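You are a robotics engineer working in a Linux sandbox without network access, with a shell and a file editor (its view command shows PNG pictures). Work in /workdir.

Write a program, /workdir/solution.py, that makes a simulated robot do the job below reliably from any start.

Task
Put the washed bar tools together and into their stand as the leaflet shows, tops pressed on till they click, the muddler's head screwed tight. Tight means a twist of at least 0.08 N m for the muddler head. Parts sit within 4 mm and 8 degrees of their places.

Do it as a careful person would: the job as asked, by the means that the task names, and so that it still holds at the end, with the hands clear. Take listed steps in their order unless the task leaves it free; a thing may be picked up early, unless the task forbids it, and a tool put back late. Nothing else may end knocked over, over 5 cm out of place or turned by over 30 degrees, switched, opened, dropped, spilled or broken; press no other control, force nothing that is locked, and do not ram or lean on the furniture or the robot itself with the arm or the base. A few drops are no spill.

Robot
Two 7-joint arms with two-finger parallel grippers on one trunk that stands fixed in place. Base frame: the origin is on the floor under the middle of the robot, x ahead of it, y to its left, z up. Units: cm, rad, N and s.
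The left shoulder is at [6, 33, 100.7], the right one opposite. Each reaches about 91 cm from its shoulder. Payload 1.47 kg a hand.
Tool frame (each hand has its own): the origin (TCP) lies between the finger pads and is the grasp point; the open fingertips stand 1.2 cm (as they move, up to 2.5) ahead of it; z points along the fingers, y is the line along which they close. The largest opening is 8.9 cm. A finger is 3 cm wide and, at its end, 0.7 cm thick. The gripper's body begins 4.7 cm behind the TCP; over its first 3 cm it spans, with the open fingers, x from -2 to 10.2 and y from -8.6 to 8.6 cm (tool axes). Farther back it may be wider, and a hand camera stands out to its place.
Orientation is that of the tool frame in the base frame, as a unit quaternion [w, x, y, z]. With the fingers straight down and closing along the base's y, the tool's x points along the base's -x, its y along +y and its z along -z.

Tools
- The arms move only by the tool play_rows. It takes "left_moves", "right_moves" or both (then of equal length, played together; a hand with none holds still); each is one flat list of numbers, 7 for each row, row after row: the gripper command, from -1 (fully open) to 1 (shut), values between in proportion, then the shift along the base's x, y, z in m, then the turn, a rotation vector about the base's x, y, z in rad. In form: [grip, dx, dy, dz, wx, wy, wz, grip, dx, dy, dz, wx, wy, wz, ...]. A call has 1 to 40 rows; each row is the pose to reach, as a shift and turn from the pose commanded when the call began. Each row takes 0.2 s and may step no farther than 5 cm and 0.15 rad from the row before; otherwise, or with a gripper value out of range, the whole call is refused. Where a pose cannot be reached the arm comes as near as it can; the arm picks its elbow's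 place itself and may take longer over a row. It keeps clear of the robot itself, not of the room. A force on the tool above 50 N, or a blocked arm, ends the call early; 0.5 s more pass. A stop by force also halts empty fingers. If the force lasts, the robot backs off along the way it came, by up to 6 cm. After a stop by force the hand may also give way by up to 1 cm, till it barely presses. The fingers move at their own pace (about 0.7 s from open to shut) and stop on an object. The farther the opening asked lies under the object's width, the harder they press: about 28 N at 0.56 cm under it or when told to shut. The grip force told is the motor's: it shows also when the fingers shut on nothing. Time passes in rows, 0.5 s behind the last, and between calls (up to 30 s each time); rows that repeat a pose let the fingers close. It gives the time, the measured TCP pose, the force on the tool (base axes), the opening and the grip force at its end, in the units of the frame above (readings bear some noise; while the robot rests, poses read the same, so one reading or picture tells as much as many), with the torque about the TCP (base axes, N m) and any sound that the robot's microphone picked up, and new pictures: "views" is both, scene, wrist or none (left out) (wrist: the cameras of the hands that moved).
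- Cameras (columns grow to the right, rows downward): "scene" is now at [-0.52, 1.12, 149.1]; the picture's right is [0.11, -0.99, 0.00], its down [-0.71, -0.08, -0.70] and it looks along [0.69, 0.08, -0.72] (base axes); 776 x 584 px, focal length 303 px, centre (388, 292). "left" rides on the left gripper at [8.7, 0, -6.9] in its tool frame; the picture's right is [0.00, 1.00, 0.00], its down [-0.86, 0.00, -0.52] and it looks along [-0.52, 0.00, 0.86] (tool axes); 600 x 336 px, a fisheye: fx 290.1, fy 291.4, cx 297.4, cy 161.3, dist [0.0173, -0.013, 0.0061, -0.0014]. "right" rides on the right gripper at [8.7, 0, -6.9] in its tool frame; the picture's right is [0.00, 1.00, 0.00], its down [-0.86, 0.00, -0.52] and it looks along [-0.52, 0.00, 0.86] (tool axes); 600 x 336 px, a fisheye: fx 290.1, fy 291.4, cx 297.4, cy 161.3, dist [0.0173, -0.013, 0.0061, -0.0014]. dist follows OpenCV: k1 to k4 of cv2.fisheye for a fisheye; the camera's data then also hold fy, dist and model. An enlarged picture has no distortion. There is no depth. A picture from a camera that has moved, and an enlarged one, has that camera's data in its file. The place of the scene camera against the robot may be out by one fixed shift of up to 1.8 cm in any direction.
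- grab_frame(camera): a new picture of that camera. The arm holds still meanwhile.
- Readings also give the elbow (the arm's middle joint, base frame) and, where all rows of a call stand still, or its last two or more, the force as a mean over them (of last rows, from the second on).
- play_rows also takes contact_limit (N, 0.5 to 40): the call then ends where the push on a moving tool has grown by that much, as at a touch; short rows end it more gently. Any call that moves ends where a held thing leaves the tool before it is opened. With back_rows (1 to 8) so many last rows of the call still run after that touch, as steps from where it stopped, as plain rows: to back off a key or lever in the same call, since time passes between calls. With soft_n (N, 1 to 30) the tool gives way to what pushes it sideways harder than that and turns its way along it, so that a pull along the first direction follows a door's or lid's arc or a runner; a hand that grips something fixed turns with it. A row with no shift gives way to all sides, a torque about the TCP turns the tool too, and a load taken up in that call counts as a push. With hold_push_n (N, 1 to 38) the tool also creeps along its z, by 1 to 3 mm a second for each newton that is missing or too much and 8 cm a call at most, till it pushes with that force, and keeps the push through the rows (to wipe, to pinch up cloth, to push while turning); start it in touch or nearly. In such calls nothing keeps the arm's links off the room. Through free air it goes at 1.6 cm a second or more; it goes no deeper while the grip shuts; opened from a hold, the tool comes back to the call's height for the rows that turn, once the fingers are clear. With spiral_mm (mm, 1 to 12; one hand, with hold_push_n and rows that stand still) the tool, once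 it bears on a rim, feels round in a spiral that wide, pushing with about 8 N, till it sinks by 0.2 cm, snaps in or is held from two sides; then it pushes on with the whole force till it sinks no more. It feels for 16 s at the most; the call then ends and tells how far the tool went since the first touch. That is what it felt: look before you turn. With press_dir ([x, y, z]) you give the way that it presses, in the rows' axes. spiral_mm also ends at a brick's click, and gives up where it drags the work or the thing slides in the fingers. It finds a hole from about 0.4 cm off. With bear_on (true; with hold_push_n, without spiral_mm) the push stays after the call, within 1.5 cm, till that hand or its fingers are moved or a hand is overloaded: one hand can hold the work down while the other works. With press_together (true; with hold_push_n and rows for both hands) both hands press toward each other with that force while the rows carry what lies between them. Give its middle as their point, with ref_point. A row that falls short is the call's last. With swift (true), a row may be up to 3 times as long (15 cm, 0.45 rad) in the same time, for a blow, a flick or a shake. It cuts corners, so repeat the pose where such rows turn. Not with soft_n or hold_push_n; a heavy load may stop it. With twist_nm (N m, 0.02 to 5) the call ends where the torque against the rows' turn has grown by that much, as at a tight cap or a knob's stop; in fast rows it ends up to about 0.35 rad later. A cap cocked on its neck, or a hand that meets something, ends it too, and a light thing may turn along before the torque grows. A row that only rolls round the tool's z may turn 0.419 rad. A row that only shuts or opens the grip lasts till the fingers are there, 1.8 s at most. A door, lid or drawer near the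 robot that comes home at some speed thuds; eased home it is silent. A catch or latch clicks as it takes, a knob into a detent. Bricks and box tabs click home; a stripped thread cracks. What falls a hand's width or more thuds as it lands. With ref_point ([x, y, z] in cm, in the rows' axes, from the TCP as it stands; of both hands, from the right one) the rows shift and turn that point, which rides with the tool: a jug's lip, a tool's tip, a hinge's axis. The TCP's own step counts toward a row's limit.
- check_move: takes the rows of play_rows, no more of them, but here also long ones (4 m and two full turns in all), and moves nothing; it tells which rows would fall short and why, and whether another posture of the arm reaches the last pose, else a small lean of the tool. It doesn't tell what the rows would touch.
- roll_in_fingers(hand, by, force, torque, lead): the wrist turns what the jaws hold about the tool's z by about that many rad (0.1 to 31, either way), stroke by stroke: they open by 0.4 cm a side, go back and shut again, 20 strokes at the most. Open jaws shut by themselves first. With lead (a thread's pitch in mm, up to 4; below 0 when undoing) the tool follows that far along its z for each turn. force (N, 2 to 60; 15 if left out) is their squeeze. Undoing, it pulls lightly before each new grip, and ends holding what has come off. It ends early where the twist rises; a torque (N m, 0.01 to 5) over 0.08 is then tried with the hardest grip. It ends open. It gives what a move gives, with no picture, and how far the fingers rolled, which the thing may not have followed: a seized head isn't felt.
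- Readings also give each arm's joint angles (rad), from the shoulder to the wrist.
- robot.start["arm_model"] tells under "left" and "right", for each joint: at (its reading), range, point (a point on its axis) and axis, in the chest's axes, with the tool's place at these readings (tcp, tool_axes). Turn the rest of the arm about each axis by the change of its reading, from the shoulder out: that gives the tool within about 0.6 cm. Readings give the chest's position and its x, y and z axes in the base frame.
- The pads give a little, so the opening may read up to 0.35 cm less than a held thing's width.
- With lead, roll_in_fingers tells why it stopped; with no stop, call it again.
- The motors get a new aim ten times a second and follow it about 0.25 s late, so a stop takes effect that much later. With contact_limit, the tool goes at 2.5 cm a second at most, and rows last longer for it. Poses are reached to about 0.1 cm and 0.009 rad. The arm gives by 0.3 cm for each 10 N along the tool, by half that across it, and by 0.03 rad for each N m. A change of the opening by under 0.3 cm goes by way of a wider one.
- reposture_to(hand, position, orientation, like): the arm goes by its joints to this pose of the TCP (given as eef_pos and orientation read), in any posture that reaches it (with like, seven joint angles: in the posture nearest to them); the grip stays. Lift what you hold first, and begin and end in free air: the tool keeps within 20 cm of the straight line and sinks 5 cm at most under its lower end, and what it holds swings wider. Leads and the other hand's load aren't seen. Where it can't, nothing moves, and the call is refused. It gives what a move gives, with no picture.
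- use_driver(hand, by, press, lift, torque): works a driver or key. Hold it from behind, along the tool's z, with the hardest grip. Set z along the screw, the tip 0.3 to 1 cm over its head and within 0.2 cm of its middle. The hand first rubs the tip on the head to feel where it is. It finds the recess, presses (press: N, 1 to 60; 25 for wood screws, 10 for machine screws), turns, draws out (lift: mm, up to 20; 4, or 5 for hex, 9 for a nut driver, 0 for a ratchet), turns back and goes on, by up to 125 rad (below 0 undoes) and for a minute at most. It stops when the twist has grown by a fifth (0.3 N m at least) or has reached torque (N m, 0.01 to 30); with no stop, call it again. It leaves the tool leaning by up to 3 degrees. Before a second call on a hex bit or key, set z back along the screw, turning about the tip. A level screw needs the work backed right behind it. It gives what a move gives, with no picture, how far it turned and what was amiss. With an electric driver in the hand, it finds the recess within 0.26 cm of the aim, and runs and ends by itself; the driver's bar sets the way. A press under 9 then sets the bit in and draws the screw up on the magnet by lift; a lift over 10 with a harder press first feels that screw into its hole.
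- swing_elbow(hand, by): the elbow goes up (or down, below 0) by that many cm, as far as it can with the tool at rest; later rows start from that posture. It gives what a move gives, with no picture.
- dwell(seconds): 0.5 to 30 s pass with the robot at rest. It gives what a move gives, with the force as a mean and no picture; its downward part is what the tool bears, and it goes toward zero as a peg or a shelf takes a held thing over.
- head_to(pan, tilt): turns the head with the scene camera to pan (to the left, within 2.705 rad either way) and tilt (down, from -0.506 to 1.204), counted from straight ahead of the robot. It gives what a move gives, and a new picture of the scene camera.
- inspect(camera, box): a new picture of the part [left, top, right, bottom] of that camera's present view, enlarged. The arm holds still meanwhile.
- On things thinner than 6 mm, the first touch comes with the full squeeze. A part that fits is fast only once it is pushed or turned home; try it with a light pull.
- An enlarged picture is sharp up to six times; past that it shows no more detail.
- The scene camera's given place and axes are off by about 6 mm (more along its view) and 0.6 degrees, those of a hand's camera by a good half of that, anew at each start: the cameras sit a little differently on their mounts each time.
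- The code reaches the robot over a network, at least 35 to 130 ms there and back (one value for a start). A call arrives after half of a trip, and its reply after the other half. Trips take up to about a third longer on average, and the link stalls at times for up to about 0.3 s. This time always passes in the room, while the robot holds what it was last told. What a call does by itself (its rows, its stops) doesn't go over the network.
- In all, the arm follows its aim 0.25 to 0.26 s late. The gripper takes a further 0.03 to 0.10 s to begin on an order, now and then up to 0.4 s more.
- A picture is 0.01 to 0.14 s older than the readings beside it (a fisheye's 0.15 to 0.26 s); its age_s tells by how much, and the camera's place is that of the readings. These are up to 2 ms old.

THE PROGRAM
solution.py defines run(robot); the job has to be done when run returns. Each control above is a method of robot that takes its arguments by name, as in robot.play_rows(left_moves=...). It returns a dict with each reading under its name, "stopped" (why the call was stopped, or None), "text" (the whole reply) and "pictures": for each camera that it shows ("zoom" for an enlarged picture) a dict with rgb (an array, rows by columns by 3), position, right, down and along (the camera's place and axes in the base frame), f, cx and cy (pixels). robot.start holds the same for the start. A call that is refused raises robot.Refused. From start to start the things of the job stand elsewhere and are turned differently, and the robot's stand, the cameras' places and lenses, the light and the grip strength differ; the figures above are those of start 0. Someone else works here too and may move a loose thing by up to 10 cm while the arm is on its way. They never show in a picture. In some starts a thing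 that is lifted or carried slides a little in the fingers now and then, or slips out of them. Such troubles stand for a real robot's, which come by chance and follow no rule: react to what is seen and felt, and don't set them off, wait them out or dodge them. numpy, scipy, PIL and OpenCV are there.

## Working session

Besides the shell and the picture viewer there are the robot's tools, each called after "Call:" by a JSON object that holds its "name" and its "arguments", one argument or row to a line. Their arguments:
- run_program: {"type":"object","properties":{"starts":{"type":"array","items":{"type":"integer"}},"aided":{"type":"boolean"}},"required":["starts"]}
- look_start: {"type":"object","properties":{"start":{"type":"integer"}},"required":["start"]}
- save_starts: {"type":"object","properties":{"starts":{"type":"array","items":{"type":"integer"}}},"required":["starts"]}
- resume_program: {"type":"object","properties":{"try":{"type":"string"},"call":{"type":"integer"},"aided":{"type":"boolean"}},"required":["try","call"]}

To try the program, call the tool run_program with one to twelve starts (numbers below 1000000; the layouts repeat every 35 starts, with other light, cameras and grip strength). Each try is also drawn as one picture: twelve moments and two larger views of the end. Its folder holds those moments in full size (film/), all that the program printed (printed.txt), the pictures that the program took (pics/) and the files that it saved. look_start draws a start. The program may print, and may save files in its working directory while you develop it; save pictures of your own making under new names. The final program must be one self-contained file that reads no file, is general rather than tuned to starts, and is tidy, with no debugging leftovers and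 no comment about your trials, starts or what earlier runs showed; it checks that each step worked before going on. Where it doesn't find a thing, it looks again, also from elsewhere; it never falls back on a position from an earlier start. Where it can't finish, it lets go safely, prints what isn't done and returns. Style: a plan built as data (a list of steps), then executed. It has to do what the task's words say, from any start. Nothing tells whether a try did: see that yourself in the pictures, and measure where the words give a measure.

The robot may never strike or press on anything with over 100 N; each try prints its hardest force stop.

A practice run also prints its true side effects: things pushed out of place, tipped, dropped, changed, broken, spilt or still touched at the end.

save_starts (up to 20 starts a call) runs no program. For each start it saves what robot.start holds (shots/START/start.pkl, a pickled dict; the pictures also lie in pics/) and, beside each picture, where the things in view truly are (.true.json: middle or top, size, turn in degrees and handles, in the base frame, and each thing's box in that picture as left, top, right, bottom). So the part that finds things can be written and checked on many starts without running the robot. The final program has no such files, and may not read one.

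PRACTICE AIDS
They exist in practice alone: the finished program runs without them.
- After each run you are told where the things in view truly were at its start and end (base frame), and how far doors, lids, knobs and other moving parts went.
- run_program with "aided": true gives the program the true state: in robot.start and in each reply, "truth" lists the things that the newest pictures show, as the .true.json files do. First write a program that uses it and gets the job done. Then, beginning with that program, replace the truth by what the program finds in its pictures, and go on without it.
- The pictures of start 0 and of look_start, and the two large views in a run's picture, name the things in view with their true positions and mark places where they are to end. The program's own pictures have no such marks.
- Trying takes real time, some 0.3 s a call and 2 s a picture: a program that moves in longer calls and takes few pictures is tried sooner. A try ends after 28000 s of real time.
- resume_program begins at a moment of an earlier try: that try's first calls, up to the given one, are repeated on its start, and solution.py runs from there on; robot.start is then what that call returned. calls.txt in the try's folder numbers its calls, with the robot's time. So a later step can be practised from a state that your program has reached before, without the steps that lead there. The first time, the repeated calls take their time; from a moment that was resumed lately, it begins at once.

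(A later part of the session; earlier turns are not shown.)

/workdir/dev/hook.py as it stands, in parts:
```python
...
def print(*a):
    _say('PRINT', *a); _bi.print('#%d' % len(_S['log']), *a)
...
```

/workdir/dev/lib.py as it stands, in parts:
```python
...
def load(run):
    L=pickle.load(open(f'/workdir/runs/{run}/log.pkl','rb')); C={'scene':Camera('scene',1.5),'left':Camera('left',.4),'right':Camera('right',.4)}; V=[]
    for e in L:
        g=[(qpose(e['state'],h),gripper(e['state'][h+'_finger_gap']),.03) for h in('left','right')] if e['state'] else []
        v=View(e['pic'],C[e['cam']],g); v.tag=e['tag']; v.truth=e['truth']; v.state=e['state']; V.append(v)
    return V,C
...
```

```bash
cd /workdir; cat dev/src/p7*.py dev/src/p8*.py
```

```text
# --------------------------------------------------------------------------
# Looking around
# --------------------------------------------------------------------------

class Lookout:
    """Finds the things, and finds them again when they have moved."""

    def __init__(self, eyes, world):
        self.eyes, self.world = eyes, world

    def from_head(self):
        """Enlarged views of the two halves of the work area."""
        stand = self.world.stand.pose.p
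        return [self.eyes.zoom('scene', stand + corners([-22, low, -4], [20, low + 50, 8])) for low in (-4, -46)]

    def from_above(self, hand, points):
        """Views straight down on each of the points."""
        views = []
        for point in points:
            R = attitude(hand.heading_to(point), 30)
            hand.move(Pose(point - R @ self.eyes.on_tool[hand.name].p, R).at_height(104))
            self.eyes.steady()
            views.append(self.eyes.whole(hand.name))
        return views

    def sweep(self, hand):
        """Views of the hand's half of the work area."""
        tour = ((-11, 29), (7, 29), (7, 9), (-11, 9))
        return self.from_above(hand, [self.world.stand.pose.p + [x, hand.side * y, 0] for x, y in tour])

    def around_stand(self, hand):
        """Enlarged views of the stand from three sides."""
        views, stand = [], self.world.stand
        for aside, pitch in ((-35, 35), (0, 48), (35, 35)):
            hand.move(self.eyes.aim_at(hand, stand.middle + 2 * UP, hand.heading_to(stand.middle) + aside, pitch, 102))
            self.eyes.steady()
            views.append(self.eyes.part(hand.name, (150, 0, 450, 280)))
        return views

    def survey(self):
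        """Find the stand, set the cameras right by it, and find everything else."""
        world, stand = self.world, self.world.stand
        for pan, tilt in ((0, 0.75), (0.3, 0.6), (-0.3, 0.9)):
            wide = self.eyes.turn_head(pan, tilt)
            world.find_block(stand, [wide], np.array([45, -25]), np.array([90, 25]))
            if stand.pose:
                break
        else:
            raise Trouble('the stand is not in sight')
        halves, above, close = self.from_head(), [], []
        for hand in world.hands:
            above += self.sweep(hand)
            close += self.around_stand(hand)
            hand.move(hand.aim.at_height(110))
            hand.swing(parked(hand), EASY_POSTURE)
        calibrate([stand], close + halves, (2, 0.6, 0.25, 0.12, 0.06, 0.06))
        for name in BYSTANDERS:
            low, high = (stand.pose.p[:2] + corner for corner in BYSTANDERS[name])
            world.assign(world.standing_guesses(world[name], [wide], low, high), [wide, *halves])
        self.identify(halves + above)

    def identify(self, views):
        """Find the missing things in the views."""
        world = self.world
        head = [view for view in views if view.camera.name == 'scene']
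        for block in (world.stand, world.rack):
            if not block.pose:
                world.find_block(block, head, *world.area())
                block.pose = block.pose and world.refit(block, views).pose
        if not (world.stand.pose and world.rack.pose):
            return
        world.assign([(thing, goal.pose) for thing in world.missing() for goal in world.homes(thing)], views)
        for group in (head, [view for view in views if view not in head]):
            world.assign([guess for thing in world.missing() if thing.name not in RACKED
                          for guess in world.standing_guesses(thing, group, *world.area())], views)

    def keep_track(self):
        """With both hands parked, check the whole scene, and search for what has gone."""
        halves = self.from_head()
        try:
            self.world.check(halves)
        except Trouble as trouble:
            print(trouble)
        if self.world.missing():
            self.identify(halves)
        for hand in self.world.hands:
            if self.world.missing():
                above = self.sweep(hand)
                hand.move(hand.aim.at_height(110))
                hand.swing(parked(hand), EASY_POSTURE)
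                self.identify(halves + above)

    def close_up(self, hand, points):
        """Enlarged views of the points from the hand and the head, made to agree on the nearer block."""
        world = self.world
        self.eyes.steady()
        views = [self.eyes.zoom(name, points) for name in (hand.name, 'scene')]
        block = min((world.stand, world.rack), key=lambda b: b.shape.solid.distance(b.pose.local(points)).min())
        if block.shape.solid.distance(block.pose.local(points)).min() < 1:
            world.follow_block(block, views[0])
            register(views[1], block, world.known(block))
        return views

    def confirm(self, hand, thing):
        """Look closely at a thing that rests under the hand, and note just where it is."""
        views = self.close_up(hand, np.vstack([thing.cloud(), around(thing.pose.p, 3)]))
        found = self.world.refit(thing, views)
        if found.score < DOUBTFUL:
            thing.lose()
            raise Trouble(f'the {thing.name} is not where it was')
        thing.pose = found.pose


# --------------------------------------------------------------------------
# Handling the parts
# --------------------------------------------------------------------------

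# Where to try a part's foot, from where the pictures put it.
TAPS = ((0, 0), (0, 0), (0.1, 0), (-0.1, 0), (0, 0.1), (0, -0.1), (0.15, 0.15), (-0.15, -0.15), (0.15, -0.15),
        (-0.15, 0.15))
PRESS_FORCES = (14, 20, 26)
THREAD_PITCH = 0.15
SNUG_TORQUE, TIGHT_TORQUE = 0.15, 0.17


class Job:
    def __init__(self, robot):
        self.link = Link(robot)
        self.hands = [Hand(self.link, name) for name in ('left', 'right')]
        self.world = World(self.hands)
        self.eyes = Eyes(self.link, self.hands)
        self.lookout, self.planner = Lookout(self.eyes, self.world), Planner(self.world)
        self.fastened = set()

    def begin(self):
        for hand in self.hands:
            hand.swing(parked(hand), EASY_POSTURE)
        self.lookout.survey()

    def other_arm(self, hand):
        other = self.hands[hand is self.hands[0]]
        return [other.pose.apply(gripper(other.gap).skin), other.arm.limbs(other.joints).skin]

    def reach(self, way, thing):
        """Bring the open hand from its parking place round a thing; returns how the grip had to shift."""
        hand, planned = way.hand, thing.pose
        path, posture = self.planner.way_home(hand, way.hover, hand.arm.solve(way.hover, way.posture), way.opening,
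                                              self.other_arm(hand))
        if not path:
            raise Trouble(f'there is no clear way to the {thing.name}')
        hand.swing(path[-1], posture)
        hand.away = True
        hand.move(*path[-2::-1], opening=way.opening)
        self.eyes.steady()
        self.world.check([self.eyes.whole(hand.name)])
        hand.move(way.hover)
        self.lookout.confirm(hand, thing)
        pinch = planned.local(way.tool.apply([0, 0, 1.5]))[2] * UP
        shift = thing.pose.apply(pinch) - planned.apply(pinch)
        if norm(shift) > max(0.3, way.room - 0.3):
            raise Trouble(f'the {thing.name} has moved')
        hand.move(way.hover + shift)
        hand.way_out = way.hover + shift
        if hand.feel(way.tool.p - way.hover.p, 4, 0.5):
            raise Trouble(f'the fingers met something on their way to the {thing.name}')
        hand.trim(np.zeros(3), way.tool.p + shift, 0.08)
        return shift

    def close_on(self, hand, thing, width):
        hand.grip(0)
        if not width - 0.45 < hand.gap < width + 0.3 or hand.gap < 0.12:
            raise Trouble(f'the fingers closed to {hand.gap} cm on the {thing.name}, which is {width} cm wide')

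    def withdraw(self, hand):
        """Open the hand and draw it back from the part it was at."""
        if hand.way_out:
            hand.load = None
            hand.grip(hand.free_opening)
            way_out, hand.way_out = hand.way_out, None
            hand.move(way_out)

    def park(self, hand):
        self.withdraw(hand)
        if hand.away:
            path, _ = self.planner.way_home(hand, hand.aim, hand.joints, hand.gap, self.other_arm(hand))
            hand.move(*path or [at_cruise(hand.aim, hand.gap) + 10 * UP])
            hand.swing(parked(hand), EASY_POSTURE)
            hand.away = False

    def fetch(self, thing, transfer):
        hand, lift = transfer.pick.hand, self.world.sunk(thing) + LIFT
        hand.free_opening = transfer.pick.opening
        hand.origin = next((home for home in self.world.homes(thing) if norm(home.pose.p - thing.pose.p) < 0.6),
                           Goal(None, thing.pose.at_height(COUNTER).p, 0))
        self.reach(transfer.pick, thing)
        self.close_on(hand, thing, transfer.grip.width)
        off_middle = hand.pose.local(thing.pose.apply(thing.pose.local(hand.pose.apply([0, 0, 1.5]))[2] * UP))[1]
        hand.take(thing, thing.pose + -off_middle * hand.pose.R[:, 1])
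        if hand.feel(lift * UP, 10, 0.4):
            raise Trouble(f'the {thing.name} does not come free')
        hand.way_out = None

    def line_up(self, hand, goal, height, aside=(0, 0)):
        """Hold the load upright with its foot this high over the rim; returns how far it had to be moved."""
        part, place = hand.pose @ hand.hold, goal.pose
        R = turn(np.cross(part.axis, UP))
        if hand.load.shape.blade:
            R = about_z(wrapped(place.yaw - Pose(R=R @ part.R).yaw, 180)) @ R
        foot = place.p + [*aside, goal.depth + height]
        hand.move(hand.aim.turned(R, part.p) + (foot - part.p))
        hand.trim(hand.hold.p, foot)
        return max(norm(level(foot - part.p)), norm(rotvec(R)) * 5)

    def sight(self, hand, goal):
        """Look at the load and at where it is to go."""
        thing = hand.load
        views = self.lookout.close_up(hand, np.vstack([thing.cloud(), around(goal.pose.p + goal.depth * UP, 3),
                                                       *([around(goal.host.pose.p + 3 * UP, 3)] if goal.host else [])]))
        self.world.refit_load(hand, views)
        if goal.host:
            found = self.world.refit(goal.host, views, reaches=(0.15, 0.08, 0.05))
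            if found.score > LIKELY:
                goal.host.pose = found.pose

    def short_of(self, hand, goal):
        return (hand.pose @ hand.hold).p[2] - goal.pose.p[2]

    def lower(self, hand, goal):
        """Let the load down till it meets something; True if it has passed the rim by then."""
        hand.feel(-(self.short_of(hand, goal) + 0.6) * UP, 3, 0.15)
        return self.short_of(hand, goal) < max(goal.depth - 0.45, 0.35)

    def press(self, hand, goal):
        """Press the load down till it clicks; True if it did."""
        for force in PRESS_FORCES:
            if 'snap' not in self.link.sounds:
                hand.play([hand.aim] * 10, hold_push_n=force, press_dir=[0, 0, -1])
        hand.move(hand.aim + 0.03 * max(0, hand.reading('wrist_force')[2] - 2) * UP)
        return 'snap' in self.link.sounds and 'pop' not in self.link.sounds

    def deliver(self, hand, goal, heading, clicks=False):
        """Carry the load to its goal, seat it and let go of it."""
        thing = hand.load
        for aside in TAPS:
            for _ in range(3):
                way, path = self.planner.delivery(hand, goal, heading)
                if norm(way.tool.p + (goal.depth + LIFT) * UP - hand.aim.p) > 2:
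                    hand.move(*path)
                self.line_up(hand, goal, 1.0)
                self.sight(hand, goal)
                if self.line_up(hand, goal, 1.0) < 0.25:
                    break
            heading = bearing(way.tool.axis)
            self.line_up(hand, goal, 0.3, aside)
            self.link.sounds.clear()
            if self.lower(hand, goal):
                if clicks:
                    seated = self.press(hand, goal)
                else:
                    if self.short_of(hand, goal) > 0.25:
                        hand.feel(-(self.short_of(hand, goal) + 0.3) * UP, 7, 0.15)
                    seated = self.short_of(hand, goal) < 0.6
                if seated:
                    break
            hand.feel((goal.depth + LIFT - self.short_of(hand, goal)) * UP, 12, 0.3)
        else:
            raise Trouble(f'the {thing.name} does not go in')
        thing.pose = thing.pose.at_height(goal.pose.p[2])
        hand.free_opening, hand.way_out = way.opening, hand.aim + (way.hover.p - way.tool.p)
        self.withdraw(hand)
        self.lookout.confirm(hand, thing)

    def make_room(self, plan, *busy):
        """Make a plan with plan(ignored things); where loose parts are in its way, move them aside first."""
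        found = plan(())
        if found:
            return found
        waiting = [thing for thing in self.world.known(*busy) if thing.name in LOOSE and thing.pose.p[2] < COUNTER + 0.3]
        ways = [way for way in plan(waiting) or () if isinstance(way, Way)]
        sweep = [(tool, way.opening) for way in ways
                 for tool in [way.tool, *polyline([way.tool, way.hover, at_cruise(way.hover, way.opening)], 1.5)]]
        for thing in waiting:
            if any(clearance(thing.cloud(), tool, gap) < AMPLE for tool, gap in sweep):
                self.set_aside(thing, sweep)
        found = plan(())
        if not found:
            raise Trouble(f'no grip on the {busy[0].name} keeps clear of the other things')
        return found

    def set_aside(self, thing, sweep):
        for spot in self.planner.free_spots(thing, sweep):
            goal = Goal(None, spot, 0)
            transfer = self.planner.transfer(thing, goal)
            if transfer:
                self.fetch(thing, transfer)
                self.deliver(transfer.pick.hand, goal, bearing(transfer.place.tool.axis))
                self.park(transfer.pick.hand)
                return

    def put(self, thing, clicks=False):
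        goal = self.world.goal(thing)
        transfer = self.make_room(lambda ignored: self.planner.transfer(thing, goal, ignored), thing)
        self.fetch(thing, transfer)
        self.deliver(transfer.pick.hand, goal, bearing(transfer.place.tool.axis), clicks)

    def press_on(self, thing):
        self.put(thing, clicks=True)
        self.fastened.add(thing)

    def screw(self, head):
        """Hold the handle with one hand, and turn its head with the other till it is tight."""
        handle = self.world.goal(head).host
        hold, way = self.make_room(lambda ignored: self.planner.screwing(head, handle, ignored), head, handle)
        holder, turner = hold.hand, way.hand
        holder.free_opening, turner.free_opening = hold.opening, way.opening
        self.reach(hold, handle)
        self.close_on(holder, handle, 2 * handle.shape.radius)
        start = way.tool + self.reach(way, head)
        turned = 0
        while turned < 1800:
            self.close_on(turner, head, 2 * head.shape.radius)
            arc = [start.turned(about_z(-angle), head.pose.p) + -angle / 360 * 1.5 * THREAD_PITCH * UP
                   for angle in np.linspace(0, way.arc, int(way.arc / 7) + 2)[1:]]
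            if turner.play(arc, twist_nm=SNUG_TORQUE):
                for _ in range(5):
                    if abs(turner.reading('torque')[2]) >= TIGHT_TORQUE:
                        self.fastened.add(head)
                        head.pose = head.pose + -0.4 * UP
                        self.park(turner)
                        return
                    turner.play([turner.aim.turned(about_z(-angle), head.pose.p) for angle in (1.5, 3)])
            turned += way.arc
            turner.grip(2 * head.shape.radius + 0.9)
            turner.play([*(pose for pose in arc[::-1] if wrapped(pose.yaw - turner.aim.yaw) > 0), start])
        raise Trouble('the head does not get tight')

    def tidy_up(self):
        """Put back whatever is still held, and park the hands."""
        for hand in sorted(self.hands, key=lambda hand: -hand.pose.p[2]):
            if hand.load and not hand.way_out:
                self.deliver(hand, hand.origin, bearing(hand.pose.axis))
            self.park(hand)


# --------------------------------------------------------------------------
# The plan
# --------------------------------------------------------------------------

Step = namedtuple('Step', 'action part')
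PLAN = [
    Step(Job.put, 'body'),
    Step(Job.press_on, 'top'),
    Step(Job.press_on, 'cap'),
    Step(Job.put, 'stirrer 2'),
    Step(Job.put, 'julep'),
    Step(Job.put, 'stirrer 1'),
    Step(Job.put, 'reamer'),
    Step(Job.put, 'handle'),
    Step(Job.put, 'bottle'),
    Step(Job.press_on, 'pourer'),
    Step(Job.put, 'head'),
    Step(Job.screw, 'head'),
    Step(Job.put, 'large thimble'),
    Step(Job.put, 'small thimble'),
    Step(Job.put, 'pick 1'),
    Step(Job.put, 'pick 2'),
    Step(Job.put, 'pick 3'),
    Step(Job.put, 'pick 4'),
]
ATTEMPTS = 4


def is_done(job, step):
    thing = job.world[step.part]
    return job.world.in_place(thing) and (step.action is Job.put or thing in job.fastened)


def attempt(job, step):
    thing = job.world[step.part]
    try:
        if not thing.pose:
            raise Trouble(f'the {thing.name} is not in sight')
        step.action(job, thing)
    except Trouble as trouble:
        print(f'{step.part}: {trouble}')
    job.tidy_up()
    job.lookout.keep_track()


def run(robot):
    job = Job(robot)
    try:
        job.begin()
        for step in PLAN:
            for _ in range(ATTEMPTS):
                if not is_done(job, step):
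                    attempt(job, step)
    except Trouble as trouble:
        print(f'stopped: {trouble}')
    undone = [f'{step.action.__name__} {step.part}' for step in PLAN if not is_done(job, step)]
    print('not done: ' + ', '.join(undone) if undone else 'all done')
```

```bash
cd /workdir; cat dev/hook.py dev/var.py dev/rp.py dev/inst.py dev/lib.py dev/cam.py; cat dev/t9.py
```

```text
# ---- development hook: logging only ----
import pickle as _pk, time as _tm, traceback as _tb, builtins as _bi
_S = dict(job=None, log=[], t0=_tm.time(), out=open('trace.txt', 'w'))
def _say(*a):
    job = _S['job']
    _bi.print('#%d t%.0f' % (len(_S['log']), job.link.readings.get('t', 0) if job else 0), *a, file=_S['out'], flush=True)
def print(*a):
    _say('PRINT', *a); _bi.print('#%d' % len(_S['log']), *a)
def _P(p): return None if p is None else (p.p.copy(), p.R.copy())
def _f(p): return 'None' if p is None else '[%.2f %.2f %.2f] tilt %.1f yaw %.0f' % (*p.p, p.tilt, p.yaw)
def _snap():
    j = _S['job']
    return dict(things={n: _P(t.pose) for n, t in j.world.things.items()}, mounts={n: _P(c.mount) for n, c in j.eyes.cameras.items()},
                hands={h.name: (h.load and h.load.name, _P(h.hold), _P(h.aim)) for h in j.hands}, fast=[t.name for t in j.fastened])
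_call = Link.call
def _call2(self, name, **k):
    snap = _snap()
    try: r = _call(self, name, **k)
    except Trouble as e:
        _say('REFUSED', name, e); raise
    rec = {a: b for a, b in r.items() if a != 'pictures'}
    rec['pictures'] = {c: {a: b for a, b in p.items() if a != 'rgb'} for c, p in (r.get('pictures') or {}).items()}
    _S['log'].append(dict(name=name, args=k, reply=rec, snap=snap))
    heard = [l for l in r['text'].splitlines() if l.startswith('heard')]
    if heard or r.get('stopped') or 'hold_push_n' in k or 'twist_nm' in k:
        h = 'left' if 'left_moves' in k or k.get('hand') == 'left' else 'right'
        _say('  ', name, h, {a: b for a, b in k.items() if 'moves' not in a and a != 'press_dir'}, heard, (r.get('stopped') or '')[:90], r.get(h + '_eef_pos'), 'F', r.get(h + '_wrist_force'), 'T', r.get(h + '_torque'), 'g', r.get(h + '_finger_gap'))
    return r
Link.call = _call2
def _wrap(cls, name, show):
    old = getattr(cls, name)
    def new(*a, **k):
        t = _tm.time(); r = old(*a, **k)
        try:
            s = show(r, *a, **k)
            if s: _say(name, s, '(%.0fs)' % (_tm.time() - t))
        except Exception: _say(_tb.format_exc())
        return r
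    setattr(cls, name, new)
def _truth(thing):
    if not thing.pose: return ''
    T = [t for e in _S['log'][-2:] for t in e['reply'].get('truth') or []]
    T = [t for t in T if thing.kind.split()[-1] in t['name']]
    t = min(T, key=lambda t: norm(np.array(t['centre']) - thing.middle), default=None)
    return '' if not t else 'TRUE d%s yaw %s %s' % (np.round(thing.middle - t['centre'], 2), t['yaw'] + 90, {a: b for a, b in t.items() if 'tilt' in a or 'lean' in a})
def _way(w): return '%s p%.0f h%.0f r%.1f o%.1f' % (w.hand.name, 180 - w.tool.tilt, bearing(w.tool.axis), w.room, w.opening)
_fit = fit
def fit(*a, **k):
    r = _fit(*a, **k); _S['best'] = max(_S.get('best', -1), r.score); _S['n'] = _S.get('n', 0) + 1; _S['last'] = r.score; return r
_rl = World.refit_load
def _rl2(self, hand, views):
    old = hand.pose @ hand.hold; _S['best'] = -1; _S['n'] = 0
    try: _rl(self, hand, views)
    finally:
        new = hand.pose @ hand.hold
        _say('in hand', hand.load.name, _f(new), 'moved', np.round(new.p - old.p, 2), 'score %.2f n%d' % (_S['best'], _S['n']), _truth(hand.load))
World.refit_load = _rl2
_wrap(Planner, 'transfer', lambda r, s, thing, *a: thing.name + ' ' + (_way(r.pick) + ' -> ' + _way(r.place) if r else 'NONE'))
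_wrap(Planner, 'screwing', lambda r, *a: ' | '.join(_way(w) + ' arc %d' % w.arc for w in r) if r else 'NONE')
_wrap(Lookout, 'confirm', lambda r, s, hand, thing: '%s %s score %.2f %s stand %s' % (thing.name, _f(thing.pose), _S['last'], _truth(thing), np.round(s.world.stand.pose.p[:2], 2)))
_wrap(Lookout, 'identify', lambda r, s, views: 'missing %s' % [n for n, t in s.world.things.items() if not t.pose])
_wrap(Lookout, 'survey', lambda r, s: '\n' + '\n'.join('      %s %s' % (n, _f(t.pose)) for n, t in s.world.things.items()))
_wrap(Job, 'lower', lambda r, s, hand, goal: '%s %s short %.2f off %s' % (hand.load.name, r, s.short_of(hand, goal), np.round(((hand.pose @ hand.hold).p - goal.pose.p)[:2], 2)))
_wrap(Job, 'close_on', lambda r, s, hand, thing, width: '%s gap %.2f of %.2f F%s' % (thing.name, hand.gap, width, hand.reading('wrist_force')))
_init = Job.__init__
def _init2(self, robot):
    _init(self, robot); _S['job'] = self
Job.__init__ = _init2
def _dump(robot):
    st = {a: b for a, b in robot.start.items() if a != 'pictures'}
    st['pictures'] = {c: {a: b for a, b in p.items() if a != 'rgb'} for c, p in robot.start['pictures'].items()}
    _pk.dump(dict(start=st, log=_S['log'], end=_snap()), open('log.pkl', 'wb'))
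_run = run
def run(robot):
    try: _run(robot)
    except Exception:
        _say(_tb.format_exc()); _bi.print(_tb.format_exc()[-400:])
    finally:
        _dump(robot); _say('real time %.0f s' % (_tm.time() - _S['t0']))


import os
def _variant():
    for i in range(99):
        try: os.makedirs(f'/tmp/var/{i}'); return i
        except FileExistsError: pass
_GROUPS = [('body','top','cap'), ('stirrer 2','julep','stirrer 1'), ('reamer','handle','head'), ('bottle','pourer'), ('large thimble','pick 1','pick 2')]
_run3 = run
def run(robot):
    g = _GROUPS[_variant() % len(_GROUPS)]; PLAN[:] = [s for s in PLAN if s.part in g]; print(g); _run3(robot)
from lib import *
import os
class Rec:
    """Replays a logged try: job.link.call returns the recorded replies."""
    class Refused(Exception): pass
    def __init__(s,run):
        s.dir=f'/workdir/runs/{run}'; d=pickle.load(open(s.dir+'/log.pkl','rb')); s.log=d['log']; s.end=d['end']; s.file=dict(zip([0]+s.pics(),sorted({int(f.split('_')[0]) for f in os.listdir(s.dir+'/pics')}))); s.start=s.withpics(d['start'],0); s.n=0
        s.job=Job(s); s.w=s.job.world
        n=[i for i,e in enumerate(s.log) if e['name']=='head_to'][0]+1; s.at(n-1); s.job.eyes.turn_head(0,0)
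    def withpics(s,r,n):
        r=dict(r); r['pictures']={c:dict(p,rgb=cv2.imread(f'{s.dir}/pics/{s.file[n]:03d}_{c}.png')[...,::-1].copy()) for c,p in r['pictures'].items()}; return r
    def __getattr__(s,name):
        def f(**k):
            e=s.log[s.n]; s.n+=1; assert e['name']==name,(s.n,e['name'],name); return s.withpics(e['reply'],s.n)
        return f
    def at(s,n):
        """State just before call n+1."""
        s.n=n; j=s.job; sn=s.log[n]['snap'] if n<len(s.log) else s.end; P=lambda p:p and Pose(*p)
        for k,p in sn['things'].items(): j.world[k].pose=P(p)
        for k,p in sn['mounts'].items(): j.eyes.cameras[k].mount=P(p)
        for h in j.hands:
            l,ho,aim=sn['hands'][h.name]; h.load=l and j.world[l]; h.hold=P(ho); h.aim=P(aim)
        j.link.readings=next((e['reply'] for e in s.log[:n][::-1] if 'left_eef_pos' in e['reply']),s.start)
        return j
    def view(s,n):
        """The view of call n (state must be set by at())."""
        e=s.log[n-1]; r=s.withpics(e['reply'],n); old=s.job.link.readings
        s.job.link.readings=next((e['reply'] for e in s.log[:n][::-1] if 'left_eef_pos' in e['reply']),s.start)
        v=s.job.eyes._view(e['args'].get('camera','scene'),list(r['pictures'].values())[0]); s.job.link.readings=old; v.truth=r.get('truth'); v.n=n; return v
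    def pics(s): return [i+1 for i,e in enumerate(s.log) if e['reply']['pictures']]
def sup(v,t,others,n=300,pad=1.25,pose=None):
    pose=pose or t.pose; uv=v.project(pose.apply(t.shape.skin)); uv=np.clip(uv,-20,v.size+20); c=(uv.min(0)+uv.max(0))/2; h=(uv.max(0)-uv.min(0)).max()/2*pad+3; sc=n/2/h
    M=np.array([[sc,0,n/2-sc*c[0]],[0,sc,n/2-sc*c[1]]]); im=cv2.warpAffine(gam(np.clip(v.rgb,0,255),.7),M,(n,n),flags=cv2.INTER_CUBIC)
    o=[x for x in others if x is not t]; s=v.support(t.shape,pose,o)
    for u,a in zip(v.outline(t.shape,pose,o)[1]*sc+M[:,2],s): cv2.circle(im,(int(u[0]*16),int(u[1]*16)),12,(0,255,0) if a>.4 else (255,0,255),-1,cv2.LINE_AA,4)
    cv=v.colour_votes(t.shape,pose,o)
    cv2.putText(im,'%s #%s e%.2f n%d c%d/%d'%(t.name,getattr(v,'n',''),s.mean() if len(s) else 0,len(s),cv.sum(),cv.size),(2,12),0,.42,(255,255,0)); return im
from rp import *
import re
def instances(runs,kinds=None,recal=True):
    """(kind, mode, Rec, state n, views, pose, others)"""
    for run in runs:
        R=None; 
        for l in open(f'../runs/{run}/trace.txt'):
            m=re.match(r'#(\d+) t\d+ (confirm|in hand) (.*?) \[',l)
            if not m: continue
            n,mode,name=int(m[1]),m[2],m[3]
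            if kinds and name.rstrip(' 1234') not in kinds: continue
            R=R or Rec(run); j=R.at(n); V=[R.view(n-1),R.view(n)]; t=R.w[name]
            oth=[Thing(o.name,o.pose) for o in R.w.known(t)]
            blk=R.w.stand if t.pose.p[2]>80.7 and t.pose.p[1]>R.w.stand.pose.p[1]-15 else R.w.rack if t.pose.p[2]>80.3 else None
            if blk: register(V[1],blk,R.w.known(blk))
            pose=t.pose
            if mode=='in hand':
                h=[h for h in j.hands if h.load is t][0]; pose=h.pose@Pose(*R.log[n-1]['snap']['hands'][h.name][1])
            yield dict(run=run,n=n,name=name,kind=t.kind,mode=mode,views=V,pose=pose,others=oth)
import glob,pickle,sys,time
for f in sorted(glob.glob('/workdir/dev/src/p*.py')): exec(compile(open(f).read(),f,'exec'))
from cam import tile,save,gam,grid
np.set_printoptions(linewidth=200,suppress=True,precision=3)
TN={'brass shaker body':'body','bitters bottle':'bottle','wooden muddler handle':'handle','large thimble measure':'large thimble','small thimble measure':'small thimble','brass stirrer':'stirrer','cocktail pick':'pick','julep strainer':'julep','lemon reamer':'reamer','brass strainer top':'top','brass shaker cap':'cap','muddler head':'head'}
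def qpose(st,h):
    w,x,y,z=st[h+'_orientation']; return Pose(st[h+'_eef_pos'],Rotation.from_quat([x,y,z,w]).as_matrix())
def load(run):
    L=pickle.load(open(f'/workdir/runs/{run}/log.pkl','rb')); C={'scene':Camera('scene',1.5),'left':Camera('left',.4),'right':Camera('right',.4)}; V=[]
    for e in L:
        g=[(qpose(e['state'],h),gripper(e['state'][h+'_finger_gap']),.03) for h in('left','right')] if e['state'] else []
        v=View(e['pic'],C[e['cam']],g); v.tag=e['tag']; v.truth=e['truth']; v.state=e['state']; V.append(v)
    return V,C
def truths(s):
    from g4 import truth
    out=[]
    for t in truth(s):
        k=TN[t['name']]; out.append(Thing(k,Pose([*t['centre'][:2],t['foot_top_z'][0]],about_z(t['yaw']+90 if k in('stirrer','julep') else 0))))
    return out
def draw(v,things,others=(),sc=1,col=(0,255,0),g=.7):
    im=gam(np.clip(v.rgb,0,255),g)
    if sc!=1: im=cv2.resize(im,None,fx=sc,fy=sc,interpolation=cv2.INTER_CUBIC)
    for t in things:
        _,uv,_=v.outline(t.shape,t.pose,[o for o in others if o is not t])
        for u in (uv+.5)*sc-.5: im[int(round(u[1])),int(round(u[0]))]=col
    return im
def crop(v,t,others=(),n=300,pad=1.25):
    uv=v.project(t.cloud()); c=(uv.min(0)+uv.max(0))/2; h=(uv.max(0)-uv.min(0)).max()/2*pad+3; sc=n/2/h
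    M=np.array([[sc,0,n/2-sc*c[0]],[0,sc,n/2-sc*c[1]]]); im=cv2.warpAffine(gam(np.clip(v.rgb,0,255),.7),M,(n,n),flags=cv2.INTER_CUBIC)
    for u in v.outline(t.shape,t.pose,[o for o in others if o is not t])[1]*sc+M[:,2]: cv2.circle(im,(int(u[0]*16),int(u[1]*16)),10,(0,255,0),-1,cv2.LINE_AA,4)
    return im
S0={0:(71.4,6.8),1:(60.2,5.6),2:(66,6),3:(61.6,-1.8),4:(72,-4),5:(71.2,6.2),6:(66.2,2.8),7:(70.2,-9.2),8:(61.8,3.4),9:(66.4,7.8)}
def loadcal(s):
    out=pickle.load(open('/workdir/dev/cal011.pkl','rb')); V,C=load(f'011_start{s}')
    for k in C: C[k].mount=Pose(*out[s][2][k])
    return V,C,Thing('stand',Pose(*out[s][:2]))
def rect(v,frame,xr,yr,sc,g=.7):
    Y,X=np.meshgrid(np.arange(yr[1],yr[0],-1/sc),np.arange(xr[1],xr[0],-1/sc)); uv=v.project(frame.apply(np.stack([X,Y,0*X],-1))).astype(np.float32)
    return gam(np.clip(cv2.remap(v.rgb,uv,None,cv2.INTER_CUBIC),0,255),g)
def scene(s):
    V,C,st=loadcal(s); T=truths(s); j=[t for t in T if t.kind=='julep'][0]; W=[v for v in V if v.tag in('over','half','cal')]
    rk=Thing('rack'); rk.pose=fit(rk.shape,Pose([*j.pose.p[:2],83.8],j.pose.R),W,(1,1,0,0,0,.1),others=T).pose
    T.append(Thing('pourer',rk.pose@Pose(rk.shape.seat('pourer',1.6))))
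    return V,C,st,rk,T,W
import numpy as np, cv2, pickle
def proj(pic,P):
    P=np.asarray(P,float); d=P-pic['position']
    x,y,z=d@pic['right'],d@pic['down'],d@pic['along']
    if pic.get('model')=='fisheye':
        r=np.hypot(x,y)+1e-12; t=np.arctan2(r,z); k=pic['dist']
        td=t*(1+k[0]*t**2+k[1]*t**4+k[2]*t**6+k[3]*t**8)
        return np.stack([pic['cx']+pic['f']*td*x/r,pic['cy']+pic['fy']*td*y/r],-1)
    return np.stack([pic['cx']+pic['f']*x/z,pic['cy']+pic['f']*y/z],-1)
def rectify(pic,o,u,v,ur,vr,s):
    U,V=np.meshgrid(np.arange(ur[0],ur[1],1/s),np.arange(vr[1],vr[0],-1/s))
    P=o+U[...,None]*u+V[...,None]*v
    m=proj(pic,P).astype(np.float32)
    return cv2.remap(pic['rgb'],m[...,0],m[...,1],cv2.INTER_CUBIC)
def grid(im,ur,vr,s,step=1,lab=2):
    im=im.copy(); ov=im.copy()
    for a in np.arange(np.ceil(ur[0]),ur[1],step):
        x=int(round((a-ur[0])*s)); cv2.line(ov,(x,0),(x,im.shape[0]),(0,255,255) if a else (255,0,0),1)
    for a in np.arange(np.ceil(vr[0]),vr[1],step):
        y=int(round((vr[1]-a)*s)); cv2.line(ov,(0,y),(im.shape[1],y),(0,255,255) if a else (255,0,0),1)
    im=cv2.addWeighted(im,.7,ov,.3,0)
    for a in np.arange(np.ceil(ur[0]),ur[1],step):
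        if a%lab==0: cv2.putText(im,'%g'%a,(int(round((a-ur[0])*s))+1,10),0,.35,(255,255,0))
    for a in np.arange(np.ceil(vr[0]),vr[1],step):
        if a%lab==0: cv2.putText(im,'%g'%a,(1,int(round((vr[1]-a)*s))-1),0,.35,(255,255,0))
    return im
def gam(im,g=.6): return (255*(im/255.)**g).astype(np.uint8)
def tile(ims,n):
    h=max(i.shape[0] for i in ims); w=max(i.shape[1] for i in ims)
    out=np.zeros((h*((len(ims)+n-1)//n),w*n,3),np.uint8)
    for k,i in enumerate(ims): out[k//n*h:k//n*h+i.shape[0],k%n*w:k%n*w+i.shape[1]]=i
    return out
def save(im,f='/tmp/a.png'): cv2.imwrite(f,np.ascontiguousarray(im[...,::-1]))
from lib import *
from g4 import truth
class FakeLink:
    def __init__(s,st): s.readings=st
def world_for(s):
    st=pickle.load(open(f'../shots/{s}/start.pkl','rb')); L=FakeLink(st); H=[Hand(L,'left'),Hand(L,'right')]; w=World(H); T=truths(s)
    S=pickle.load(open('stands.pkl','rb'))[s]; w.stand.pose=Pose([*S,84]); j=[t for t in T if t.kind=='julep'][0]; w.rack.pose=j.pose+[0,0,3.2]
    for t in T:
        if t.kind in LOOSE: w[t.kind].pose=t.pose
    for n in RACKED: w[n].pose=w.rack_seat(w[n],n)
    for k,p in(('red syrup',(-5.2,38.2)),('green syrup',(-13.7,40.7)),('carafe',(19.75,15.15)),('kettle',(25.4,-10.4)),('cup 1',(10,-51.5)),('cup 2',(-5,-55))): w[k].pose=w.stand.pose+[*p,-4]
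    return w,H
ORDER=['body','top','cap','stirrer 2','julep','stirrer 1','reamer','handle','bottle','pourer','head','large thimble','small thimble','pick 1','pick 2','pick 3','pick 4']
ON={'top':('body',8.9,.9),'cap':('top',3.7,1.45),'pourer':('bottle',8,1.6),'head':('handle',12.9,.9)}
if __name__=='__main__':
  for s in eval(sys.argv[1]):
    w,H=world_for(s); P=Planner(w); out=[]; t0=time.time()
    print(s,w.stand.pose.p,[n for n in LOOSE if not w[n].pose])
    for n in ORDER:
        t=w[n]; goal=Goal(w[ON[n][0]].pose+ON[n][1]*UP,ON[n][2],w[ON[n][0]]) if n in ON else Goal(w.stand.pose@w.stand.shape.seat(n),3.2,None)
        if not t.pose: t.pose=goal.pose; continue
        waiting=[o for o in w.known(t) if o.name in LOOSE and o.pose.p[2]<80.3]
        tr=P.transfer(t,goal); flag=''
        if not tr: tr=P.transfer(t,goal,waiting); flag=' BLOCKED'
        if not tr: out.append(f'{n}:NONE')
        else:
            h=tr.pick.hand
            for y in tr[1:]:
                if not P.route(h,y.hover,h.arm.solve(y.hover,y.posture),parked(h),y.opening,Space(w,t))[0]: flag+=' NOPARK'
            hd=lambda y:bearing(y.tool.axis)
            if len(sys.argv)>2 or flag or min(tr.pick.room,tr.place.room)<.9: out.append('%s:%s p%.0f h%.0f/%.0f r%.1f/%.1f%s'%(n,h.name[0],180-tr.pick.tool.tilt,hd(tr.pick),hd(tr.place),tr.pick.room,tr.place.room,flag))
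        t.pose=goal.pose
        if n=='head':
            t1=time.time(); sc=P.screwing(t,w['handle'])
            if not sc: sc=P.screwing(t,w['handle'],waiting); out.append('BLOCKED')
            out.append('SCREW %s p%.0f h%.0f z%.1f r%.1f | p%.0f h%.0f a%d r%.1f %.0fs'%(sc[0].hand.name,180-sc[0].tool.tilt,hd(sc[0]),sc[0].tool.p[2],sc[0].room,180-sc[1].way.tool.tilt,hd(sc[1].way),sc[1].angle,sc[1].way.room,time.time()-t1) if sc else 'SCREW NONE')
    print('   %.0fs'%(time.time()-t0),'; '.join(out),flush=True)
```

```bash
cd /workdir; cat runs/012_start0/printed.txt | head -40; sed -n 1,200p runs/012_start0/trace.txt | cut -c1-230; python3 - <<'E'
import pickle
d=pickle.load(open('runs/012_start0/log.pkl','rb'))
print(d['start']['truth'][:3])
print(d['log'][5]['reply'].keys())
print(d['log'][5]['reply']['text'])
E
```

```text
#0 ('stirrer 2', 'julep', 'stirrer 1')
#55 stirrer 2: no longer in place: stirrer 2
#169 stirrer 1: no longer in place: julep
#177 stirrer 1: no longer in place: julep
#185 stirrer 1: no longer in place: julep
#193 stirrer 1: no longer in place: julep
#197 not done: put stirrer 1
#0 t0 PRINT ('stirrer 2', 'julep', 'stirrer 1')
#51 t63 identify missing [] (71s)
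#51 t63 survey 
      stand [71.22 6.80 83.93] tilt 0.0 yaw 0
      rack [76.05 -22.55 83.80] tilt 0.0 yaw -8
      body [74.81 28.68 80.00] tilt 0.0 yaw 0
      top [66.25 27.85 80.00] tilt 0.0 yaw 0
      cap [55.25 22.84 80.00] tilt 0.0 yaw 0
      bottle [57.19 33.48 80.00] tilt 0.0 yaw 0
      handle [54.11 17.42 80.00] tilt 0.0 yaw 0
      head [58.64 -8.31 80.00] tilt 0.0 yaw 0
      reamer [53.33 -5.97 80.00] tilt 0.0 yaw 0
      large thimble [55.38 1.88 80.00] tilt 0.0 yaw 0
      small thimble [57.13 9.21 80.00] tilt 0.0 yaw 0
      stirrer 1 [70.56 -18.26 80.60] tilt 0.1 yaw -8
      stirrer 2 [69.59 -25.20 80.60] tilt 0.0 yaw -8
      julep [76.03 -22.55 80.60] tilt 0.3 yaw -10
      pourer [54.74 -16.06 82.20] tilt 0.8 yaw -8
      pick 1 [59.80 -16.77 80.60] tilt 1.4 yaw -8
      pick 2 [58.82 -23.71 80.60] tilt 1.6 yaw -8
      pick 3 [65.15 -17.51 80.60] tilt 1.4 yaw -8
      pick 4 [64.17 -24.45 80.60] tilt 1.4 yaw -8
      red syrup [66.17 45.16 80.00] tilt 0.0 yaw 0
      green syrup [57.39 47.53 80.00] tilt 0.0 yaw 0
      carafe [90.98 22.01 80.00] tilt 0.0 yaw 0
      kettle [98.44 -3.37 80.00] tilt 0.0 yaw 0
      cup 1 [63.34 -49.31 80.00] tilt 0.0 yaw 0
      cup 2 [81.46 -44.78 80.00] tilt 0.0 yaw 0 (174s)
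#51 t63 transfer stirrer 2 right p33 h-7 r1.5 o2.4 -> right p33 h0 r1.6 o2.4 (0s)
#55 t98 PRINT stirrer 2: no longer in place: stirrer 2
#59 t103 identify missing [] (0s)
#59 t103 transfer stirrer 2 right p33 h-8 r1.5 o2.4 -> right p33 h0 r1.6 o2.4 (0s)
#67 t112 confirm stirrer 2 [69.55 -25.11 80.60] tilt 0.7 yaw -8 score 0.59 TRUE d[-0.02 -0.03  0.05] yaw -8.0 {'tilt': 0} stand [71.22  6.8 ] (4s)
#70 t118 close_on stirrer 2 gap 0.60 of 0.56 F[0.4 0.6 1.4] (2s)
#76 t127 in hand stirrer 2 [77.34 -5.55 84.93] tilt 0.3 yaw 0 moved [ 0.04 -0.11 -0.02] score 0.83 n1 TRUE d[ 0.03 -0.   -0.02] yaw 0.0 {'tilt': 0}
#85 t140    play_rows right {'contact_limit': 3} [] stopped in row 27 (right hand): the force on the tool changed by as much as was asked; the [76.69, -5.42, 93.17] F [-0.2, -0.2, -0.5] T [-0.01, 0.0, 0.01] g 0.6
#85 t140 lower stirrer 2 True short 0.08 off [0.04 0.04] (9s)
#90 t143 confirm stirrer 2 [77.30 -5.33 80.73] tilt 0.3 yaw -1 score 0.40 TRUE d[-0.22 -0.19 -0.12] yaw 1.0 {'tilt': 3} stand [71.21  6.76] (4s)
#94 t149 transfer julep right p46 h38 r1.1 o2.9 -> right p46 h48 r1.5 o2.3 (5s)
#102 t165 confirm julep [75.92 -22.53 80.60] tilt 0.4 yaw -7 score 0.76 TRUE d[-0.03 -0.04 -0.  ] yaw -8.0 {'tilt': 0} stand [71.21  6.76] (4s)
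#105 t170 close_on julep gap 1.18 of 1.14 F[-0.3 -0.1  0.9] (1s)
#115 t184 in hand julep [77.14 6.83 84.94] tilt 0.4 yaw -1 moved [-0.12  0.01 -0.05] score 0.49 n43 TRUE d[-0.12 -0.09 -0.06] yaw -1.0 {'tilt': 0}
#120 t192    play_rows right {'contact_limit': 3} [] stopped in row 6 (right hand): the force on the tool changed by as much as was asked; the  [76.51, 5.99, 90.69] F [-0.7, -0.2, 0.4] T [-0.03, -0.03, 0.02] g 1.18
#120 t192 lower julep False short 3.20 off [-0.    0.01] (3s)
#127 t198 in hand julep [77.16 6.79 84.97] tilt 0.2 yaw 0 moved [-0.04  0.02 -0.01] score 0.50 n43 TRUE d[-0.13 -0.03 -0.03] yaw 0.0 {'tilt': 0}
#130 t204    play_rows right {'contact_limit': 3} [] stopped in row 6 (right hand): the force on the tool changed by as much as was asked; the  [76.54, 6.0, 90.7] F [0.4, -0.2, 0.7] T [-0.04, 0.02, 0.0] g 1.18
#130 t204 lower julep False short 3.20 off [0.01 0.01] (3s)
#135 t208 in hand julep [77.22 6.76 85.00] tilt 0.4 yaw -0 moved [0.   0.01 0.01] score 0.55 n7 TRUE d[-0.18  0.01 -0.1 ] yaw 0.0 {'tilt': 0}
#140 t213    play_rows right {'contact_limit': 3} [] stopped in row 5 (right hand): the force on the tool changed by as much as was asked; the  [76.77, 6.0, 90.69] F [-0.6, -0.1, 1.5] T [0.01, -0.01, 0.01] g 1.18
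#140 t213 lower julep False short 3.20 off [0.24 0.07] (3s)
#148 t219 in hand julep [77.24 6.81 85.16] tilt 0.1 yaw 0 moved [-0.    0.01  0.23] score 0.55 n43 TRUE d[-0.15 -0.01  0.16] yaw 0.0 {'tilt': 0}
#156 t233    play_rows right {'contact_limit': 3} [] stopped in row 26 (right hand): the force on the tool changed by as much as was asked; the [76.36, 5.95, 87.49] F [-0.7, 0.6, 0.4] T [0.0, -0.03, 0.02] g 1.18
#156 t233 lower julep True short 0.23 off [-0.13  0.01] (10s)
#161 t237 confirm julep [77.25 6.74 80.73] tilt 0.6 yaw 0 score 0.79 TRUE d[-0.06  0.02 -0.07] yaw 0.0 {'tilt': 0} stand [71.23  6.8 ] (6s)
#165 t244 transfer stirrer 1 right p33 h-14 r1.6 o2.4 -> right p33 h-6 r1.6 o2.4 (0s)
#169 t252 PRINT stirrer 1: no longer in place: julep
#173 t258 identify missing [] (0s)
#173 t258 transfer stirrer 1 right p33 h-14 r1.6 o2.4 -> right p33 h-6 r1.6 o2.4 (0s)
#177 t265 PRINT stirrer 1: no longer in place: julep
#181 t271 identify missing [] (0s)
#181 t271 transfer stirrer 1 right p33 h-14 r1.6 o2.4 -> right p33 h-6 r1.6 o2.4 (0s)
#185 t278 PRINT stirrer 1: no longer in place: julep
#189 t282 identify missing [] (0s)
#189 t282 transfer stirrer 1 right p33 h-14 r1.6 o2.4 -> right p33 h-6 r1.6 o2.4 (0s)
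#193 t289 PRINT stirrer 1: no longer in place: julep
#197 t294 identify missing [] (0s)
#197 t294 PRINT not done: put stirrer 1
#197 t294 real time 550 s
[{'name': 'brass shaker body', 'centre': [74.8, 28.6, 84.9], 'size': [5.7, 5.6, 9.8], 'yaw': -86.0, 'tilt': 0, 'foot_top_z': [80.0, 89.8]}, {'name': 'bitters bottle', 'centre': [57.2, 33.4, 84.8], 'size': [3.8, 3.8, 9.6], 'yaw': -75.0, 'tilt': 0, 'foot_top_z': [80.0, 89.6]}, {'name': 'wooden muddler handle', 'centre': [54.1, 17.4, 86.9], 'size': [2.2, 2.2, 13.8], 'yaw': -72.0, 'tilt': 0, 'foot_top_z': [80.0, 93.8]}]
dict_keys(['stopped', 'text', 't', 'left_eef_pos', 'left_orientation', 'left_wrist_force', 'left_torque', 'left_finger_gap', 'left_grip_force', 'left_joint angles', 'left_elbow', 'right_eef_pos', 'right_orientation', 'right_wrist_force', 'right_torque', 'right_finger_gap', 'right_grip_force', 'right_joint angles', 'right_elbow', "left joints allow a turn about the tool's z of", 'chest position', 'chest axes', 'head pan, tilt', 'truth', 'pictures'])
t: 11.7
left_eef_pos: [56.43, 35.45, 104.05]
left_orientation: [-0.006, 0.965, 0.021, 0.26]
left_wrist_force: [0.3, 0.5, -0.4]
left_torque: [0.01, -0.01, 0.03]
left_finger_gap: 8.89
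left_grip_force: 0.0
left_joint angles: [-0.119, -0.262, 0.066, 2.306, 0.038, 0.571, -0.035]
left_elbow: [3.2, 32.27, 130.34]
right_eef_pos: [38.01, -48.03, 114.0]
right_orientation: [-0.022, 0.962, 0.082, 0.26]
right_wrist_force: [-0.8, 0.0, -0.3]
right_torque: [0.03, 0.01, 0.0]
right_finger_gap: 8.88
right_grip_force: 0.1
right_joint angles: [-0.136, -0.791, -0.339, 2.335, 0.058, 1.126, -0.618]
right_elbow: [-11.38, -32.26, 124.99]
left joints allow a turn about the tool's z of: [3.84, -3.84]
chest position: [0.01, -0.01, 100.7]
chest axes: [[1.0, -0.0002, 0.0], [0.0002, 1.0, 0.0001], [0.0, -0.0001, 1.0]]
head pan, tilt: [0.0, 0.752]
```

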